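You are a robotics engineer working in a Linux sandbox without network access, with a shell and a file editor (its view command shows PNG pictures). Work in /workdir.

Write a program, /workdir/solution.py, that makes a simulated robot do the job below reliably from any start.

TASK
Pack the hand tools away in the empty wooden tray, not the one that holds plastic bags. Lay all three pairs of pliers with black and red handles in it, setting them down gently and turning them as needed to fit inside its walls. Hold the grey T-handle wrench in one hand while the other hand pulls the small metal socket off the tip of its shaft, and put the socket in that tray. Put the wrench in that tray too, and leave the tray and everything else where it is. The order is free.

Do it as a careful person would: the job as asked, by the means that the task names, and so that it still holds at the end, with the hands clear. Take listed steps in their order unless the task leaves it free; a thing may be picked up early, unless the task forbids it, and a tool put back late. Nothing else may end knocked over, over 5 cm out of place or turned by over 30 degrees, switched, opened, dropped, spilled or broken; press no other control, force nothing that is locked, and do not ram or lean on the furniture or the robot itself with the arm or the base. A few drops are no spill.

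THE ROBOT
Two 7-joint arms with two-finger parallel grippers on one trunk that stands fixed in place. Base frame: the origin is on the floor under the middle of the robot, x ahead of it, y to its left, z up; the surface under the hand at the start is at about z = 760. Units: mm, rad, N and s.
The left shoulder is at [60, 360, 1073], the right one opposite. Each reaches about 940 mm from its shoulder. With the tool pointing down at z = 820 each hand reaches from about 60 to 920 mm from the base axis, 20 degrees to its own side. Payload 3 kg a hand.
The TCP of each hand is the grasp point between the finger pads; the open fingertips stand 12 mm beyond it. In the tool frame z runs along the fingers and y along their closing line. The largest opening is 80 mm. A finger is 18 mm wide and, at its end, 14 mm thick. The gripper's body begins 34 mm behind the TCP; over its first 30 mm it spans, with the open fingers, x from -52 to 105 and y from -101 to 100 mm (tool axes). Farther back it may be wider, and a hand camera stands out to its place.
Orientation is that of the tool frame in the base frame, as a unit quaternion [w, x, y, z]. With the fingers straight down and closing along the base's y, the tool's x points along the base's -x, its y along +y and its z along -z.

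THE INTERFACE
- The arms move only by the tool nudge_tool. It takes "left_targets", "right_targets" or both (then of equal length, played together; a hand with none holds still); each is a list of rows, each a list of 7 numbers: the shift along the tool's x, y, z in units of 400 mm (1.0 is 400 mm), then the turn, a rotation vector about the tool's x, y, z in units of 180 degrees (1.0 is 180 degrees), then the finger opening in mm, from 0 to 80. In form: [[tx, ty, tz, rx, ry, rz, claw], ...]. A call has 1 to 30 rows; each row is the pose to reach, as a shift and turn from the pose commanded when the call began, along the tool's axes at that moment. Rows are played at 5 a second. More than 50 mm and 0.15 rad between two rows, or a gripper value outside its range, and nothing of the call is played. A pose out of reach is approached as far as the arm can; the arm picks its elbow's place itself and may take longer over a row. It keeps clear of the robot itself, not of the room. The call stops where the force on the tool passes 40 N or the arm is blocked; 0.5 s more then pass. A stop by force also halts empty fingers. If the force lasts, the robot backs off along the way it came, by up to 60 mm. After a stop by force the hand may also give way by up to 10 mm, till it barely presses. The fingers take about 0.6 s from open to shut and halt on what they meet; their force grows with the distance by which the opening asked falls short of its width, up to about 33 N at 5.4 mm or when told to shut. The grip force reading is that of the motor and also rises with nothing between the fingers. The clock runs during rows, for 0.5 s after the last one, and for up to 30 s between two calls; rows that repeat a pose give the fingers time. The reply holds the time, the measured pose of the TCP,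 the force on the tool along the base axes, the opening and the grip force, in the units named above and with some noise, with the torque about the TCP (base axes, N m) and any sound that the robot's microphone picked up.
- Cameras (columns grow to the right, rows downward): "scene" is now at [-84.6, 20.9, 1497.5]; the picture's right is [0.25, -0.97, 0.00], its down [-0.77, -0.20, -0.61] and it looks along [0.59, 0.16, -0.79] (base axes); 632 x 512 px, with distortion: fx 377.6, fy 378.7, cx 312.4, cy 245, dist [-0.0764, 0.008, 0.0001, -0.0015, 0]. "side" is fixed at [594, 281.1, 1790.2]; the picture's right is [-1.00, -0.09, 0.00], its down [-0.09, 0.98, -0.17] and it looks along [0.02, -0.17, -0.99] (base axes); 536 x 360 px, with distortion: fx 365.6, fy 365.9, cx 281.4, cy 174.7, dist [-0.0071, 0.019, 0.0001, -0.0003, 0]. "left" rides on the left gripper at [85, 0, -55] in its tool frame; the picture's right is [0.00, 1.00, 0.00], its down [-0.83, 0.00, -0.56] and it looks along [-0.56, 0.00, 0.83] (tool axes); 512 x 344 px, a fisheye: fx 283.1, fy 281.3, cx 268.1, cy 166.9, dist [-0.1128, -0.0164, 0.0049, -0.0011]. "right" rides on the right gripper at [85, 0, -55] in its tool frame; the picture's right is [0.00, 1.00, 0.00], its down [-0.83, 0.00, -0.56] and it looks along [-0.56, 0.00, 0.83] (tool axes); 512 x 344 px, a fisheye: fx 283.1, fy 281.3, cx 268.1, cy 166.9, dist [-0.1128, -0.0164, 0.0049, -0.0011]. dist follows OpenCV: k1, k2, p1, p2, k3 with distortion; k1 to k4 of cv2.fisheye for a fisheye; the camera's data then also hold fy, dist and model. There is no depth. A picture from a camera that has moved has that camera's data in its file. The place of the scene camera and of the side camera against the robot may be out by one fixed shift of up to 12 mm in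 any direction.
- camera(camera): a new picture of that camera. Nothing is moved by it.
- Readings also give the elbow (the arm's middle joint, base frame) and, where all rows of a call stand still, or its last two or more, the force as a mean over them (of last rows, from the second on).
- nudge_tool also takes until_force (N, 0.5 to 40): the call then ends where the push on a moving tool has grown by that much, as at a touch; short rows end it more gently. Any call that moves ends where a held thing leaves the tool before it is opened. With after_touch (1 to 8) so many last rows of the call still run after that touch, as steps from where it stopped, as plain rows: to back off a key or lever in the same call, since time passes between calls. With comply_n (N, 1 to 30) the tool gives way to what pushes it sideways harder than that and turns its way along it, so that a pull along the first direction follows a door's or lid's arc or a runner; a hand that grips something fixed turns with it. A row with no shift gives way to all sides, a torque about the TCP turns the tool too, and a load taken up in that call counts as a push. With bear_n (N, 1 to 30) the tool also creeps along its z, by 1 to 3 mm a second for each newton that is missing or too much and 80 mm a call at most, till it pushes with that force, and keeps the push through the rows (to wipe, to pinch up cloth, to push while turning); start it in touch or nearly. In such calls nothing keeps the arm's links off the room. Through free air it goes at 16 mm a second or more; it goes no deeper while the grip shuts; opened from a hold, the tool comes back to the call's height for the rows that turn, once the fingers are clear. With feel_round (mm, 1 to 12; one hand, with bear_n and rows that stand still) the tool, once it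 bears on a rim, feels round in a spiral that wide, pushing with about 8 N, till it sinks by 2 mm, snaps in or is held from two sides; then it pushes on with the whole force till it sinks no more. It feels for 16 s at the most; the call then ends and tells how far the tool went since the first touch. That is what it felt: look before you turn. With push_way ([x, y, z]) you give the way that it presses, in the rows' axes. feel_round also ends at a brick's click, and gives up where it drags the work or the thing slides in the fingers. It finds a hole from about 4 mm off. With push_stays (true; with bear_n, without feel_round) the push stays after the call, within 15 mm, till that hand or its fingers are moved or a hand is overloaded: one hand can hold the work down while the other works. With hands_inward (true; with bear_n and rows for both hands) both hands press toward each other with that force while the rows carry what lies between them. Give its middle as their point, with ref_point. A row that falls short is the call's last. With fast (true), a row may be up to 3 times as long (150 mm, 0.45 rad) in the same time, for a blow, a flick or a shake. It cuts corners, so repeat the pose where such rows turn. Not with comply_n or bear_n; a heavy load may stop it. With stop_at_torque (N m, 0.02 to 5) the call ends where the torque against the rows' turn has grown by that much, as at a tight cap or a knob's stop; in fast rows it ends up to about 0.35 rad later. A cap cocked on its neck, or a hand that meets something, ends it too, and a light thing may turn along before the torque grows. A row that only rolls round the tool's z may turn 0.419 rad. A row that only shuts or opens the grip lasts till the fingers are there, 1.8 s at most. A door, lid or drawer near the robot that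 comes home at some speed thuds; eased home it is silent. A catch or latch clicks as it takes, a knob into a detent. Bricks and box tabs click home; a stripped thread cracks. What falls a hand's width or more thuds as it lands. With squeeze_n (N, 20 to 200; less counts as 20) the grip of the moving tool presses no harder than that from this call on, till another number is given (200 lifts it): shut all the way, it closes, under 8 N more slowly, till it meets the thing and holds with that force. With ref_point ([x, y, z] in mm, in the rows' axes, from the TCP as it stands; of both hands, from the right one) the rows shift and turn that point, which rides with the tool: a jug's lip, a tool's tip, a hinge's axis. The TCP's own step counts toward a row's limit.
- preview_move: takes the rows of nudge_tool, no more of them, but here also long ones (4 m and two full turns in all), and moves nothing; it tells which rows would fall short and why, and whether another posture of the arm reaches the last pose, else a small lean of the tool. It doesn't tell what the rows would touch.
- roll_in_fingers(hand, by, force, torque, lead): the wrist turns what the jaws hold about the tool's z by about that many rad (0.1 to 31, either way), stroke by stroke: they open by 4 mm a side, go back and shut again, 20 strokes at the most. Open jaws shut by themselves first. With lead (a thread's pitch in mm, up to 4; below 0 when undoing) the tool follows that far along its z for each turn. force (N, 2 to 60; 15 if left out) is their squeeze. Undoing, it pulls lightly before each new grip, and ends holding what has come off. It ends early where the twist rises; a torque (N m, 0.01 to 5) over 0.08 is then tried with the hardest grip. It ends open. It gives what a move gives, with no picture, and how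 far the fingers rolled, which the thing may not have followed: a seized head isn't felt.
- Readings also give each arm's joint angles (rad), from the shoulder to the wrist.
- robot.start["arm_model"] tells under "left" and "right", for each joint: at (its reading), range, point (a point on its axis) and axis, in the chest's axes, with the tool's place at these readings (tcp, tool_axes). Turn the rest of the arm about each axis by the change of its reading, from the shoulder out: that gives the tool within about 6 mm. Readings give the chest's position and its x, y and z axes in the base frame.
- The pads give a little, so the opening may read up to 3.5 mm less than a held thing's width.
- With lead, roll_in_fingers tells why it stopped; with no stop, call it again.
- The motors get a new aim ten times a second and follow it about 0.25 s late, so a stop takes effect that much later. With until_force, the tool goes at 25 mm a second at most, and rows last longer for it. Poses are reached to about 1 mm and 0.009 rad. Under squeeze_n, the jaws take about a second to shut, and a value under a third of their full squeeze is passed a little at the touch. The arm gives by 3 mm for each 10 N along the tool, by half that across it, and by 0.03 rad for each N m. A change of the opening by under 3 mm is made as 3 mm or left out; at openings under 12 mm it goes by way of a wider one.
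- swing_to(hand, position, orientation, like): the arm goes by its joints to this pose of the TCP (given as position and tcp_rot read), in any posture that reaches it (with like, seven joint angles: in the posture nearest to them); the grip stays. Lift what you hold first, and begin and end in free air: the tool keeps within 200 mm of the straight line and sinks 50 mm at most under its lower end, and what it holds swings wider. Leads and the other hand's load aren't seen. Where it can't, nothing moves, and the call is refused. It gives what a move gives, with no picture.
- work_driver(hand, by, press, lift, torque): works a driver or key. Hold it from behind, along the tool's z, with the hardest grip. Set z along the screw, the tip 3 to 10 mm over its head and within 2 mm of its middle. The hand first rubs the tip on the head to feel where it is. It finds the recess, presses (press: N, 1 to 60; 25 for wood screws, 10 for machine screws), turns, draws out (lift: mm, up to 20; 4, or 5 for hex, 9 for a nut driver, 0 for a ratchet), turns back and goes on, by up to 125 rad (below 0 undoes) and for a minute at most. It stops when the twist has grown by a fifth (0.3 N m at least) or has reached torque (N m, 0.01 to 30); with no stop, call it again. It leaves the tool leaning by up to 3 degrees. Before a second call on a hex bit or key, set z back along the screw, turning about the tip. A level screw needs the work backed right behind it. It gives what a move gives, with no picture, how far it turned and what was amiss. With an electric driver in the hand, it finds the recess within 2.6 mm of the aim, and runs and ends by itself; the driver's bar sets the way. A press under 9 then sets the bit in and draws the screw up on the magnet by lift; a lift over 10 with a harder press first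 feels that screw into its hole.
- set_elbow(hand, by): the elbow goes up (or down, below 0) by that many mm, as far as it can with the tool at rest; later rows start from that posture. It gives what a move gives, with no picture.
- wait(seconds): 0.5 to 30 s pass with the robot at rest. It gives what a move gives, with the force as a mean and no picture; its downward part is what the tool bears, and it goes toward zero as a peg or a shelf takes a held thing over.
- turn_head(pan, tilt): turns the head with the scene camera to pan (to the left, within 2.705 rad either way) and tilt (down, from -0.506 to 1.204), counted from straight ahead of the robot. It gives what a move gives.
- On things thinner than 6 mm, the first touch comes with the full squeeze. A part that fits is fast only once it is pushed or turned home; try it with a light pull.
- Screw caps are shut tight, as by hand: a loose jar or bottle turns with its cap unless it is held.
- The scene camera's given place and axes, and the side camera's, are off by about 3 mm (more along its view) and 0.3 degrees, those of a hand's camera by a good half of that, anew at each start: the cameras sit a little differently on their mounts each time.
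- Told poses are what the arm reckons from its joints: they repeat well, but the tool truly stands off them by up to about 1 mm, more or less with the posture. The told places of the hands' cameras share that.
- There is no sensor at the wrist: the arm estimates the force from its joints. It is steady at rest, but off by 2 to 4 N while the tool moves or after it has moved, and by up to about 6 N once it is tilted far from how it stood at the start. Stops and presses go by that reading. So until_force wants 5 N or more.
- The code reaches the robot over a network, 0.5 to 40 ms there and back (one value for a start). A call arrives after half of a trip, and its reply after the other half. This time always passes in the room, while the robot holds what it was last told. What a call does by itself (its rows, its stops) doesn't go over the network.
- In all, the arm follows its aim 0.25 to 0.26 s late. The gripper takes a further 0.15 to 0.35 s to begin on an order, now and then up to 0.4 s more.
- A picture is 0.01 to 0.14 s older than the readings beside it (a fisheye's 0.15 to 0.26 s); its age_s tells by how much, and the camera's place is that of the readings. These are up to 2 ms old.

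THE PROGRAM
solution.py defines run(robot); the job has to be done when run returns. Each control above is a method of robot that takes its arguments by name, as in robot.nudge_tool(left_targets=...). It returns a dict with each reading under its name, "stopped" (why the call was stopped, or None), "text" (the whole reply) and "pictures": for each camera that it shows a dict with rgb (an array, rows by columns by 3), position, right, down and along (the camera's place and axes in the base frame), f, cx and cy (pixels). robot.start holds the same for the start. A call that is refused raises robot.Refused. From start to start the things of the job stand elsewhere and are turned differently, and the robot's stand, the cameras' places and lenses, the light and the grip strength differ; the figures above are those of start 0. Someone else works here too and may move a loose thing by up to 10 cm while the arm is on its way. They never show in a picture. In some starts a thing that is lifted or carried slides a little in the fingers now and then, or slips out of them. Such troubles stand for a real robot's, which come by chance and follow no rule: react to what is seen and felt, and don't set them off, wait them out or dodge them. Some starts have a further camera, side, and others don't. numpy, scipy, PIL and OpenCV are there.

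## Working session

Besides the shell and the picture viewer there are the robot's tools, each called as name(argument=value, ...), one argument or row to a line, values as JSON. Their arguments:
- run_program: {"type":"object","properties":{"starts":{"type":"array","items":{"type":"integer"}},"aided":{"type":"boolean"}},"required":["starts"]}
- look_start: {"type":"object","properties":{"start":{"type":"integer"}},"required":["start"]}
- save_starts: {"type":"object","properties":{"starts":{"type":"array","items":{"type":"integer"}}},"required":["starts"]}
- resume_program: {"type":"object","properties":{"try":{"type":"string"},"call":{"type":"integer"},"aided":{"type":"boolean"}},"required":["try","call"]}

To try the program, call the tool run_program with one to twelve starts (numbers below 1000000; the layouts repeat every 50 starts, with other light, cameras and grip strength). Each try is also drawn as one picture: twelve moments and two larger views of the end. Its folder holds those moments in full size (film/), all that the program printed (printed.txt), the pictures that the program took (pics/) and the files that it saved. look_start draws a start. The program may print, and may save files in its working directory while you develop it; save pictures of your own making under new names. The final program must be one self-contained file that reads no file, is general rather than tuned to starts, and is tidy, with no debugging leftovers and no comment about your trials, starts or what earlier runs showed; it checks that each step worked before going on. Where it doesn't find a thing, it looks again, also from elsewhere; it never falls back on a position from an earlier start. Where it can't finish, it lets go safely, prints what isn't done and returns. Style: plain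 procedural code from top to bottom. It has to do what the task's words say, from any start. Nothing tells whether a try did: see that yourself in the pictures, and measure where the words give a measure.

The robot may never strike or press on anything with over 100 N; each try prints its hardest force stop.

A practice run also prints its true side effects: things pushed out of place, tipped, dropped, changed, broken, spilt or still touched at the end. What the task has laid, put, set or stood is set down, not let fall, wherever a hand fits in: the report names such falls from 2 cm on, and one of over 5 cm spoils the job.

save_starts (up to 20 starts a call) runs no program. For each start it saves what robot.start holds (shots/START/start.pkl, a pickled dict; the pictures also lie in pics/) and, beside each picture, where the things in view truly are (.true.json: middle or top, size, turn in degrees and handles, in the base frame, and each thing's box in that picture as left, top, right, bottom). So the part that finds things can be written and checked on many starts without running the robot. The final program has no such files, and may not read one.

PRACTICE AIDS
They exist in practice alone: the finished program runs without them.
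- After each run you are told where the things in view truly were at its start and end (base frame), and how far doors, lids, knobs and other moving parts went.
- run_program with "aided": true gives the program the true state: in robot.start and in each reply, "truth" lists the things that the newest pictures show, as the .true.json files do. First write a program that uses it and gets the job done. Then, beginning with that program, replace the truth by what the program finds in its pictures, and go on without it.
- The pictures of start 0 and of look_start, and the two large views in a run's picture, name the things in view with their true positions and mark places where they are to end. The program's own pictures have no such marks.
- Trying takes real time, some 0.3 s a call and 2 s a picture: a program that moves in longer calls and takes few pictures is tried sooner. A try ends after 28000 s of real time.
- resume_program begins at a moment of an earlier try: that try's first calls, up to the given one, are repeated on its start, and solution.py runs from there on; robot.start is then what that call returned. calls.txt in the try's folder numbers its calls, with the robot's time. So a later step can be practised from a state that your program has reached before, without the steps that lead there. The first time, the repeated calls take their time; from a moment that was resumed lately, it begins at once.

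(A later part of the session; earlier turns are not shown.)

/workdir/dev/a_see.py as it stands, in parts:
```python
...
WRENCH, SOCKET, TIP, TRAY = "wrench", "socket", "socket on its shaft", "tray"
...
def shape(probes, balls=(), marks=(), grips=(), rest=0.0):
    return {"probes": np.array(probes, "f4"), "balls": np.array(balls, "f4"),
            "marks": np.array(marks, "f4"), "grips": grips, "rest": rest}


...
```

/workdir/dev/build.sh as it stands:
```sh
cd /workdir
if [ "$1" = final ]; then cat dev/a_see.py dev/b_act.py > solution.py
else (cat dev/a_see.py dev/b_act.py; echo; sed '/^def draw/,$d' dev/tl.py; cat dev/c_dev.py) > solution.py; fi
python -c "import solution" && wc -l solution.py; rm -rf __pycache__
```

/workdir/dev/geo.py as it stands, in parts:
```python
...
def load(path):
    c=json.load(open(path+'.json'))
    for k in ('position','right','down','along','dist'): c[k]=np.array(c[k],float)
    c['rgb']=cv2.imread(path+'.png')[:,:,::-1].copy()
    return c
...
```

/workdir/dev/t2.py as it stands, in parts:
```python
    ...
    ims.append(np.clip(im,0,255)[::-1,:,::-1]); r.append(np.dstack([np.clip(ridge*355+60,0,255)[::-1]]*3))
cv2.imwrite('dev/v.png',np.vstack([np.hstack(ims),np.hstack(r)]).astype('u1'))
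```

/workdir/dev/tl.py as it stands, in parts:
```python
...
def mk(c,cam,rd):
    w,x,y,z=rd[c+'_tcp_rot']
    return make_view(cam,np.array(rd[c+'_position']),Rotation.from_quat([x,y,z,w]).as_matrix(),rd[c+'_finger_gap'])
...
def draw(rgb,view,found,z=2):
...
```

```bash
cd /workdir; cut -c1-200 runs/009_start0/log.txt | head -150
```

```text
   5.4   find [0, 1] missing [] 
           small  0.60 [727 -67 767.9|10 1 0 0] err [-2.2 -2.4 0.9] y-1 p1 r0 o0 
           wrench 0.58 [707 40 772.8|10 -3 -1 0] err [-1.7 -1.1 -0.6] y-0 p-3 r-1 o0 
           long-n 0.54 [755 -33 785.3|354 -3 -0 2] err [-2.7 -2.9 3.3] y-1 p-3 r-0 o2 
           flat-n 0.54 [772 -22 769.6|-0 -1 -2 0] err [-2.1 -1.5 2.6] y-0 p-1 r-2 o0
  13.6   find [2, 3] missing [] 
           wrench 0.54 [709 39 773.2|10 -3 1 0] err [1.2 -1.8 -0.2] y0 p-3 r1 o0 
           flat-n 0.46 [775 -22 768.5|-1 -1 2 1] err no truth 
           long-n 0.36 [759 -31 783.9|359 -1 -0 5] err no truth 
           small  0.35 [735 -76 758.2|10 -1 0 0] err no truth
  13.6   tray [0, 1, 2, 3] ('[722 386 810.0|174 0 0 0]', '0.65', '[0.9 -2.0 0.0] y-1 p0 r0 o0')
  19.5   tray [4, 5] ('[721 387 810.0|-5 0 0 0]', '0.89', '[0.5 -0.6 0.0] y180 p0 r0 o0')
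  19.5 > pack  long-nose pliers
  25.5   find [6, 7] missing [] 
           wrench 0.88 [710 40 773.1|11 -3 0 0] err [1.4 -1.7 -0.4] y1 p-3 r0 o0 
           small  0.70 [729 -66 772.2|12 -5 4 0] err [-0.3 -0.7 5.2] y1 p-5 r4 o0 
           long-n 0.68 [759 -32 783.3|355 -1 0 2] err [0.9 -1.5 1.3] y0 p-1 r0 o2 
           flat-n 0.70 [775 -22 769.2|-0 -1 -1 0] err [0.6 -1.2 2.2] y-0 p-1 r-1 o0
  30.5 > grasp  right long-nose pliers [759 -32 783.3|355 -1 0 2] (2 0 0 7.50)
  35.7     fit long-n [8] 0.73 [759 -32 783.3|355 -1 0 2] -> [757 -30 783.3|355 -1 0 2] err [-0.6 -0.1 1.3] y0 p-1 r0 o2
  41.1   feel_down  right [759 -30 790.8|355 0 0] -> -0.83
  42.6     nudge right [759 -31 790.1|-4 -0 -0] F [-1.2, 0.8, 1.0] gap 15.6 33.0 None
  42.6   grasp -> True
  44.6     fit long-n [9] 0.74 [757 -30 851.5|-5 -1 0 2] -> [758 -30 851.7|-3 -2 0 2] err [1.1 0.7 1.7] y1 p-2 r0 o2
  44.6 > lay_on_table  right
  44.6   plan_table right [660 90 0.0|345 0 0] gap 22
  52.4   feel_down  right [660 90 771.9|345 0 0] -> 3.30
  54.1     nudge right [660 90 775.1|-15 0 -0] F [0.0, 0.1, 1.3] gap 28.8 0.1 None
  56.2   lay_on_table -> None
  65.9   find [10, 11] missing [] 
           long-n 0.92 [660 89 769.5|345 -2 1 1] err [1.6 -2.2 2.5] y-0 p-2 r1 o1 
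           wrench 0.71 [710 39 772.9|11 -3 0 0] err [1.8 -2.5 -0.6] y1 p-3 r0 o0 
           flat-n 0.65 [776 -23 768.2|1 -1 -0 1] err [2.3 -2.3 1.2] y1 p-1 r-0 o1 
           small  0.58 [729 -68 768.8|9 -1 3 0] err [0.4 -2.7 1.8] y-2 p-1 r3 o0
  65.9 > grasp  left long-nose pliers [660 89 769.5|345 -2 1 1] (2 0 3.14 7.50)
  74.5     fit long-n [12] 0.77 [660 89 769.5|345 -2 1 1] -> [661 90 769.5|345 -2 1 0] err [3.4 -0.8 2.5] y-0 p-2 r1 o0
  79.7   feel_down  left [663 90 777.1|525 0 -0] -> 0.44
  81.0     nudge left [663 91 777.6|164 -0 -0] F [1.1, 0.4, 2.1] gap 15.6 32.8 None
  81.0   grasp -> True
  83.2     fit long-n [13] 0.36 [662 90 849.1|-15 -2 0 0] -> [661 90 846.2|-13 0 0 2] err [3.2 -1.2 -0.8] y1 p0 r0 o2
  83.2 > lay_in_tray 
  83.2   plan_tray  long-nose pliers -> [674 416 0.0|310 0 0] cpu 2.6
  90.9     fit long-n [14] 0.34 [675 416 848.0|132 -0 1 2] -> [676 411 847.8|130 4 1 0] err [0.1 -1.2 -1.2] y-0 p4 r1 o0
  90.9   tray_still_there  (view) -> True
  96.6     nudge left [674 416 780.8|-50 -0 -0] F [-0.2, 1.4, 0.4] gap 15.6 33.0 stopped in row 7 (left hand): the force on the tool changed by as much as was asked; the commanded pose now lies on the
  96.6   feel_down  left [674 416 775.9|310 0 0] -> 4.90
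  97.9     nudge left [674 416 780.8|-50 -0 -0] F [0.2, 1.4, 0.7] gap 28.6 0.1 None
 100.0   lay_in_tray -> None
 103.7   find [15, 16] missing ['flat-nose pliers'] 
           long-n 0.83 [677 411 771.9|130 0 0 1] err [-0.1 0.2 0.9] y-0 p0 r0 o1 
           wrench 0.43 [700 66 782.2|21 -1 17 0] err [-7.8 24.6 8.8] y11 p-1 r17 o0
 103.7   pack -> None
 103.7 > pack  flat-nose pliers
 108.8   find [17, 18] missing [] 
           flat-n 0.88 [774 -23 769.5|-0 -2 0 0] err [0.2 -1.8 2.5] y-0 p-2 r0 o0 
           wrench 0.88 [710 39 773.0|10 -3 0 0] err [1.4 -2.1 -0.4] y0 p-3 r0 o0 
           small  0.82 [729 -67 768.4|11 -1 1 0] err [0.3 -2.0 1.4] y-0 p-1 r1 o0
 113.3 > grasp  right flat-nose pliers [774 -23 769.5|-0 -2 0 0] (2 0 0 7.50)
 118.8     fit flat-n [19] 0.95 [774 -23 769.5|-0 -2 0 0] -> [772 -22 769.5|-0 -2 0 1] err [-2.3 -0.8 2.5] y-0 p-2 r0 o1
 124.2   feel_down  right [774 -22 777.0|-0 0 0] -> -0.43
 125.5     nudge right [774 -22 776.7|-0 -0 0] F [0.4, 1.3, 2.4] gap 15.6 33.4 None
 125.5   grasp -> True
 127.6     fit flat-n [20] 0.84 [772 -22 850.6|-0 -2 0 1] -> [771 -23 853.6|-2 -6 0 1] err [-0.8 -1.0 5.6] y-1 p-6 r0 o1
 127.6 > lay_on_table  right
 127.6   plan_table right [660 90 0.0|0 0 0] gap 26
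 135.1   feel_down  right [660 90 771.9|0 0 0] -> 2.90
 136.8     nudge right [661 90 774.8|-0 0 0] F [0.2, 0.3, 2.3] gap 28.8 0.1 None
 138.9   lay_on_table -> None
 148.4   find [21, 22] missing ['long-nose pliers'] 
           flat-n 0.89 [659 87 769.4|-0 -2 0 0] err [0.8 -1.8 2.4] y-0 p-2 r0 o0 
           wrench 0.70 [708 39 773.9|12 -4 2 0] err [-0.0 -2.0 0.5] y2 p-4 r2 o0 
           small  0.65 [730 -70 768.2|10 -1 -0 0] err [0.6 -4.8 1.2] y-1 p-1 r-0 o0
 148.4 > grasp  left flat-nose pliers [659 87 769.4|-0 -2 0 0] (2 0 0.30 7.50)
 152.9     fit flat-n [23] 0.94 [659 87 769.4|-0 -2 0 0] -> [658 87 769.4|-1 -2 0 1] err [0.5 -1.7 2.4] y-1 p-2 r0 o1
 158.1   feel_down  left [660 87 776.9|16 0 -0] -> -0.11
 159.4     nudge left [660 87 776.9|16 -0 -0] F [-0.8, -0.7, 1.0] gap 15.6 32.7 None
 159.4   grasp -> True
 161.6     fit flat-n [24] 0.94 [658 87 850.1|-1 -2 0 1] -> [656 83 850.9|17 -1 0 1] err [0.4 -1.7 2.9] y-0 p-1 r0 o1
 161.6 > lay_in_tray 
 161.6   plan_tray  flat-nose pliers -> [630 360 0.0|280 0 0] cpu 1.8
 167.1     fit flat-n [25] 0.93 [627 364 853.1|-80 -1 0 1] -> [629 361 850.0|-79 -0 0 0] err [-0.2 -1.8 0.0] y-0 p-0 r0 o0
 167.1   tray_still_there  (view) -> True
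 172.8   feel_down  left [630 360 775.9|280 0 0] -> 2.80
 174.6     nudge left [631 359 778.8|-81 -0 -0] F [-0.3, 0.5, 2.1] gap 28.6 0.1 None
 176.7   lay_in_tray -> None
 181.3   find [26, 27] missing ['small pliers'] 
           flat-n 0.76 [631 362 771.9|280 -0 -0 0] err [1.1 -0.8 0.9] y-0 p-0 r-0 o0 
           long-n 0.62 [677 412 771.9|129 1 0 1] err [0.2 1.1 0.9] y-1 p1 r0 o1 
           wrench 0.44 [688 73 789.8|11 1 0 0] err [-20.8 31.4 16.4] y1 p1 r0 o0
 181.3   pack -> None
 181.3 > pack  small pliers
 187.6   find [28, 29] missing [] 
           small  0.84 [729 -67 768.1|11 -1 1 0] err [0.0 -2.2 1.1] y-0 p-1 r1 o0 
           wrench 0.78 [708 39 774.3|11 -1 2 0] err [-0.1 -2.6 0.8] y1 p-1 r2 o0
 187.6 > grasp  left small pliers [729 -67 768.1|11 -1 1 0] (2 0 0 7.50)
 191.3     fit small  [30] 0.96 [729 -67 768.1|11 -1 1 0] -> [730 -66 768.1|11 -1 1 0] err [1.0 -1.1 1.1] y-0 p-1 r1 o0
 196.5   feel_down  left [732 -66 775.7|11 1 -1] -> 0.03
 197.6     nudge left [732 -66 775.8|10 1 -1] F [-1.5, -0.9, 1.7] gap 15.6 33.0 None
 197.6   grasp -> True
 199.7     fit small  [31] 0.90 [730 -66 849.8|10 -1 1 0] -> [731 -67 848.9|8 -1 1 0] err [3.3 -0.4 -0.1] y-1 p-1 r1 o0
 199.7 > lay_in_tray 
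 199.7   plan_tray  small pliers -> [782 372 0.0|40 0 0] cpu 1.5
 204.7     fit small  [32] 1.00 [780 371 849.2|38 0 2 0] -> [779 370 851.8|39 -2 2 0] err [1.8 0.3 2.8] y0 p-2 r2 o0
 204.7   tray_still_there  (view) -> True
 210.4   feel_down  left [782 372 775.9|40 0 0] -> 2.70
 212.1     nudge left [783 371 778.6|39 -0 -0] F [-0.5, 0.7, 0.8] gap 28.6 0.1 None
 214.3   lay_in_tray -> None
 217.5   find [33, 34] missing [] 
           long-n 0.90 [678 411 771.9|130 -0 -0 1] err [0.7 0.1 0.9] y0 p-0 r-0 o1 
           small  0.89 [781 367 772.8|39 -2 1 0] err [2.1 -1.5 1.8] y0 p-2 r1 o0 
           wrench 0.42 [708 46 773.6|11 -4 -0 0] err [-0.1 4.4 0.1] y1 p-4 r-0 o0
 217.5   pack -> None
 217.5 > pull_socket 
 226.9   find [35, 36] missing ['long-nose pliers', 'flat-nose pliers', 'small pliers'] 
           wrench 0.66 [708 41 772.9|10 -3 -0 0] err [0.2 -0.0 -0.5] y0 p-3 r-0 o0
 226.9 > grasp  right wrench [708 41 772.9|10 -3 -0 0] (-1 0 3.14 1.50)
 235.2     fit wrench [37] 0.85 [708 41 772.9|10 -3 -0 0] -> [709 42 772.9|11 -3 -0 0] err [0.5 1.0 -0.5] y1 p-3 r-0 o0
 240.7   feel_down  right [708 42 774.4|191 0 0] -> -0.39
 241.8     nudge right [707 41 775.1|-170 -0 -0] F [0.9, 2.2, 1.3] gap 21.1 33.4 None
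 241.8   grasp -> True
 243.9     fit wrench [38] 0.84 [709 42 855.4|11 -3 -0 0] -> [709 44 856.7|11 1 -0 0] err [0.1 2.3 1.3] y1 p1 r-0 o0
 243.9   plan_table right [680 40 0.0|105 0 0] gap 25
 248.4 > draw_socket 
 252.7     fit socket [39, 40] 0.93 [642 193 834.6|-75 0 -0 0] -> [640 196 832.0|-76 -0 -0 0] err [-0.9 2.4 5.0] y-0 p-0 r-0 o0
 252.7     fit socket [39, 40] 0.94 [642 193 823.4|-75 -4 -0 0] -> [641 193 830.3|-76 -4 -0 0] err [-0.2 -0.6 3.3] y-0 p-4 r-0 o0
 252.7     fit socket [39, 40] 0.94 [642 192 812.2|-75 -8 -0 0] -> [641 193 829.5|-76 -4 -0 0] err [-0.2 -1.0 2.5] y-0 p-4 r-0 o0
 252.7     fit socket [39, 40] 0.93 [642 193 845.8|-75 4 -0 0] -> [640 196 832.1|-76 -0 -0 0] err [-0.9 2.3 5.1] y-0 p-0 r-0 o0
 252.7 > grasp  left socket on its shaft [641 193 829.5|-76 -4 -0 0] (-4 0 0 5)
 254.0     fit socket [41] 0.97 [641 193 829.5|-76 -4 -0 0] -> [640 193 829.5|-76 -4 -0 0] err [-0.7 -0.7 2.5] y0 p-4 r-0 o0
 259.2   feel_down  left [639 197 834.2|-76 0 -0] -> 0.14
 260.5     nudge left [639 197 834.2|-76 -0 0] F [-1.3, 0.9, 2.2] gap 15.6 33.3 None
 260.5   grasp -> True
 264.3     pull [628 238 832.2|-76 -0 0] [-0.5, 0.2, 1.8] [1.4, 0.8, -1.1] 15.6 21.1
 266.0   draw_socket -> None
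 266.0 > lay_on_table  right
 266.0   plan_table right [680 40 0.0|105 0 0] gap 25
 273.9   feel_down  right [680 40 772.2|105 0 0] -> 2.10
 275.2     nudge right [680 40 772.7|105 0 -0] F [1.9, -1.0, 1.7] gap 33.8 0.0 None
 277.6   lay_on_table -> None
 277.6   pull_socket -> None
 282.7 > lay_in_tray 
 282.7   plan_tray  socket -> [798 424 0.0|265 0 0] cpu 0.9
 285.8   tray_still_there  (view) -> True
 291.5     nudge left [798 424 780.5|-95 0 -0] F [-0.5, -0.6, 1.5] gap 15.6 32.7 stopped in row 8 (left hand): the force on the tool changed by as much as was asked; the commanded pose now lies on the
 291.5   feel_down  left [798 424 774.3|265 0 0] -> 6.20
 292.9     nudge left [798 424 780.5|-95 0 -0] F [-0.2, -0.5, 1.4] gap 28.6 0.2 None
 295.0   lay_in_tray -> None
 295.0 > pack  socket
 300.2   find [43, 44] missing [] 
           small  0.86 [780 368 773.9|39 -2 4 0] err [0.7 -0.7 2.9] y0 p-2 r4 o0 
```

View /workdir/runs/009_start0/film.png

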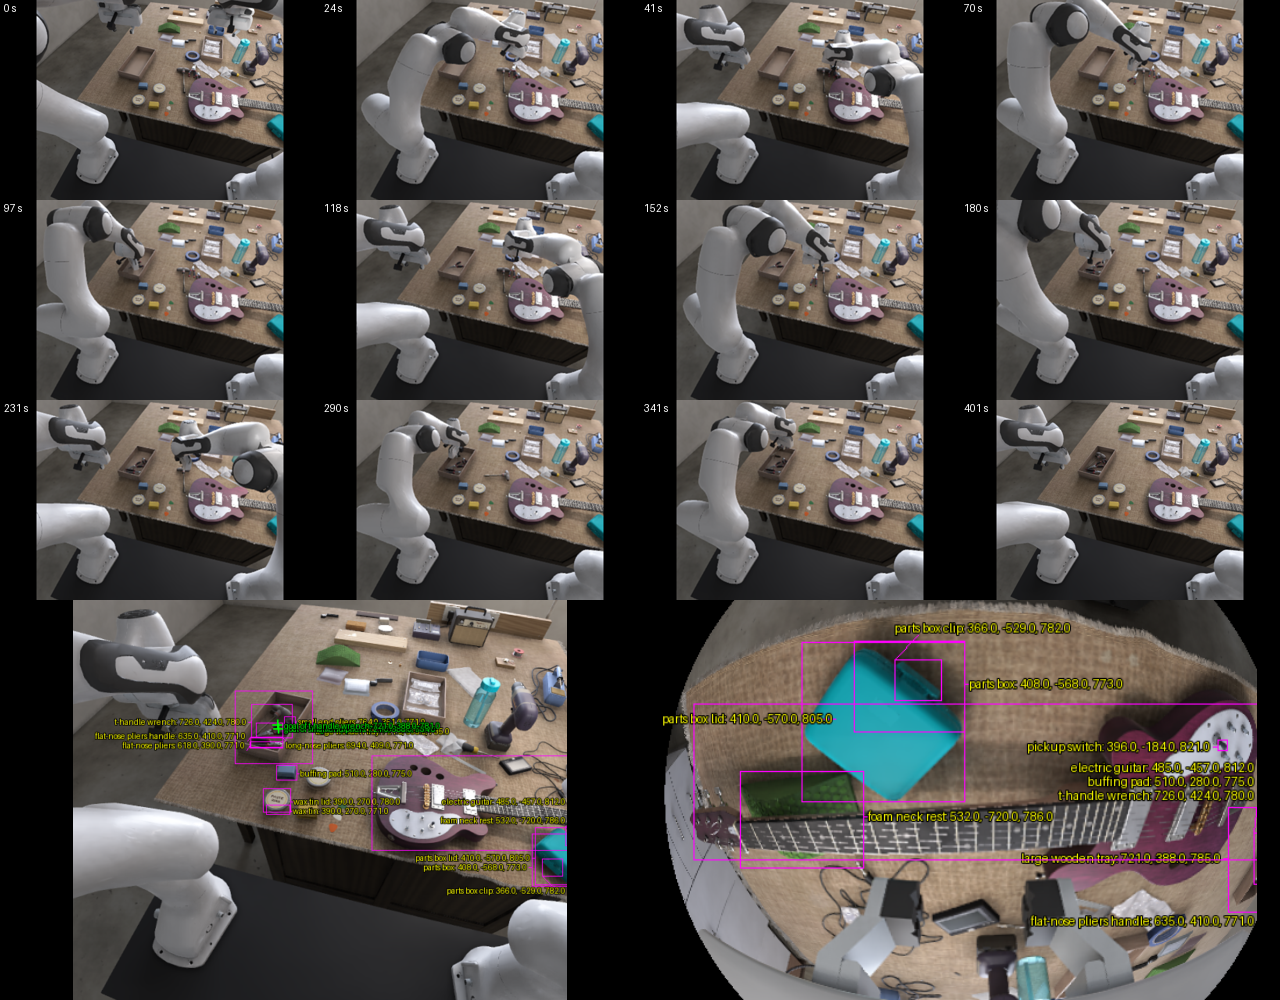

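```bash
cd /workdir; cut -c1-150 runs/009_start0/log.txt | tail -n +149 | grep -v -e 'long-n 0' -e 'flat-n 0' -e 'small  0' | head -70; cat > dev/show.py <<'EOF'
import sys,pickle
exec(open('dev/a_see.py').read()); exec(open('dev/tl.py').read())
# show.py run idx... : pictures with the poses known just after them
P=pickle.load(open(f'runs/{sys.argv[1]}/pics.pkl','rb')); ims=[]
z=float(sys.argv[2])
for i in map(int,sys.argv[3:]):
    h,cam,tr,rd,known,tray,held=P[i]; v=mk(h,cam,rd)
    k=dict(P[min(i+1,len(P)-1)][4]); k.update({n:p for n,p in held.values()})
    if tray is not None: k[TRAY]=tray
    im=draw(cam['rgb'],v,k,z); cv2.putText(im,str(i),(im.shape[1]-40,20),0,.6,(255,255,255)); ims.append(im)
n=2 if z>1.3 else 3
while len(ims)%n: ims.append(ims[0]*0)
cv2.imwrite('dev/v.png',np.vstack([np.hstack(ims[i:i+n]) for i in range(0,len(ims),n)])[:,:,::-1])
EOF
python dev/show.py 009_start0 1.25 39 41 42 44 51 55
```

```text
 300.2   find [43, 44] missing [] 
           socket 0.71 [949 221 844.1|123 -2 0 0] err [151.4 -199.2 72.1] y-142 p-2 r0 o0
 303.8   find [45, 46] missing [] 
           socket 0.93 [1125 68 761.9|190 -19 0 0] err [326.6 -352.3 -10.1] y-75 p-19 r0 o0 
           wrench 0.33 [740 378 758.9|315 -2 -1 0] err [58.9 338.2 -12.5] y30 p-2 r-1 o0
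 306.7   find [47, 48] missing [] 
           socket 0.97 [1102 76 772.8|200 -15 0 0] err [303.6 -344.3 0.8] y-65 p-15 r0 o0 
           wrench 0.70 [681 35 769.2|287 -7 1 0] err [-0.0 -4.4 -2.3] y2 p-7 r1 o0 
 309.5   find [49, 50] missing [] 
           socket 0.98 [1097 77 774.0|191 -20 0 0] err [298.8 -342.5 2.0] y-74 p-20 r0 o0 
           wrench 0.69 [681 32 761.9|288 -9 0 0] err [-0.6 -7.8 -9.5] y3 p-9 r0 o0 
 312.3   find [51, 52] missing [] 
           socket 0.98 [1099 75 773.9|193 -20 0 0] err [301.3 -345.4 1.9] y-72 p-20 r0 o0 
           wrench 0.70 [681 34 767.7|287 -7 1 0] err [-0.1 -5.4 -3.8] y2 p-7 r1 o0 
 315.3   find [53, 54] missing [] 
           socket 0.97 [1096 75 773.8|191 -20 0 0] err [298.4 -344.8 1.8] y-74 p-20 r0 o0 
           wrench 0.69 [681 41 775.1|285 -4 1 0] err [-0.5 1.5 3.6] y0 p-4 r1 o0 
 318.2   find [55, 56] missing [] 
           socket 0.96 [1098 74 774.3|194 -22 0 0] err [299.9 -345.7 2.3] y-71 p-22 r0 o0 
           wrench 0.71 [681 36 769.8|289 -7 3 0] err [-0.5 -4.1 -1.6] y4 p-7 r3 o0 
 321.0   find [57, 58] missing [] 
           socket 0.99 [1098 76 773.9|194 -20 0 0] err [299.8 -343.6 1.9] y-71 p-20 r0 o0 
           wrench 0.70 [682 37 770.0|285 -5 -0 0] err [0.1 -2.2 -1.5] y0 p-5 r-0 o0 
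 321.0   pack -> None
 321.0 > pack  wrench
 324.5   find [59, 60] missing ['small pliers'] 
           socket 0.78 [898 47 769.1|178 -1 0 0] err no truth 
           wrench 0.63 [681 37 774.0|285 -4 1 0] err [-0.7 -2.2 2.5] y-0 p-4 r1 o0
 324.5 > grasp  left wrench [681 37 774.0|285 -4 1 0] (-1 0 0 1.50)
 328.5     fit wrench [61] 0.67 [681 37 774.0|285 -4 1 0] -> [680 39 774.0|284 -4 1 0] err [-1.4 -1.1 2.5] y-1 p-4 r1 o0
 333.9   feel_down  left [680 39 775.4|284 0 -0] -> 0.08
 335.2     nudge left [680 40 775.5|-76 0 0] F [-1.6, 1.7, 0.6] gap 20.9 33.4 None
 335.2   grasp -> True
 337.3     fit wrench [62] 0.97 [679 38 855.8|-76 -4 1 0] -> [681 29 849.3|-75 -1 1 0] err [0.9 -9.4 -4.1] y0 p-1 r1 o0
 337.3 > lay_in_tray 
 337.3   plan_tray  wrench -> [810 384 0.0|340 0 0] cpu 0.9
 341.2     fit wrench [63] 0.56 [820 380 850.2|-19 -2 1 0] -> [833 374 843.0|-20 -12 1 0] err [22.0 -10.0 -10.4] y-1 p-12 r1 o0
 341.2   tray_still_there  (view) -> True
 341.2   plan_tray  wrench -> [770 404 0.0|340 0 0] cpu 0.9
 343.2     fit wrench [64] 0.57 [792 394 843.3|-20 -11 0 0] -> [785 396 846.4|-21 -5 0 0] err [15.0 -8.7 -8.1] y-2 p-5 r0 o0
 343.2   tray_still_there  (view) -> True
 347.0     nudge left [771 404 793.5|-20 0 0] F [-1.2, 0.4, 1.4] gap 21.1 33.0 stopped in row 16 (left hand): the force on the tool changed by as much
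 349.2     nudge left [771 404 790.2|-21 0 0] F [-1.5, -0.4, 2.2] gap 21.1 33.0 stopped in row 3 (left hand): the force on the tool changed by as much
 349.2   feel_down  left [770 404 776.2|340 0 0] -> 14.00
 350.3     nudge left [771 404 790.4|-21 0 0] F [-1.2, -0.2, 1.9] gap 33.8 0.2 None
 352.2   lay_in_tray -> None
 355.2   find [65, 66] missing [] 
           socket 0.65 [862 70 785.1|345 -5 0 0] err [69.2 -350.1 13.1] y92 p-5 r0 o0 
           wrench 0.57 [773 405 784.0|-26 -13 -1 0] err [2.9 -0.5 2.6] y-3 p-13 r-1 o0 
 355.2   pack -> None
 355.2 > not_in_tray 
 359.8   tray [67, 68] ('[722 387 810.0|175 0 0 0]', '0.92', '[0.8 -1.1 0.0] y-0 p0 r0 o0')
 363.6   find [69, 70] missing [] 
           socket 0.68 [890 44 769.0|344 1 0 0] err [97.1 -376.5 -3.0] y91 p1 r0 o0 
           wrench 0.56 [772 403 784.7|-26 -12 -1 0] err [2.3 -1.9 3.2] y-3 p-12 r-1 o0
 363.6   not_in_tray -> (socket)
 363.6 > pack  socket
 368.5   find [71, 72] missing ['small pliers'] 
           socket 0.93 [1122 16 784.2|130 -2 0 0] err no truth
 371.5   find [73, 74] missing [] 
           socket 0.94 [1104 74 772.4|317 14 0 0] err [311.2 -346.4 0.4] y64 p14 r0 o0 
 374.2   find [75, 76] missing [] 
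           socket 0.96 [1121 70 763.5|312 12 0 0] err [328.0 -350.3 -8.5] y59 p12 r0 o0 
           wrench 0.34 [767 395 796.2|338 -5 3 0] err [-3.1 -10.6 14.7] y1 p-5 r3 o0
 377.2   find [77, 78] missing [] 
           socket 0.97 [1103 74 772.2|309 13 0 0] err [310.3 -346.4 0.2] y56 p13 r0 o0 
           wrench 0.39 [769 398 792.1|338 -4 2 0] err [-1.5 -6.9 10.7] y1 p-4 r2 o0
 380.2   find [79, 80] missing [] 
           socket 0.97 [1102 73 772.9|311 16 0 0] err [309.3 -346.5 0.9] y58 p16 r0 o0 
           wrench 0.36 [769 397 793.2|338 -3 5 0] err [-1.6 -8.6 11.8] y1 p-3 r5 o0
```

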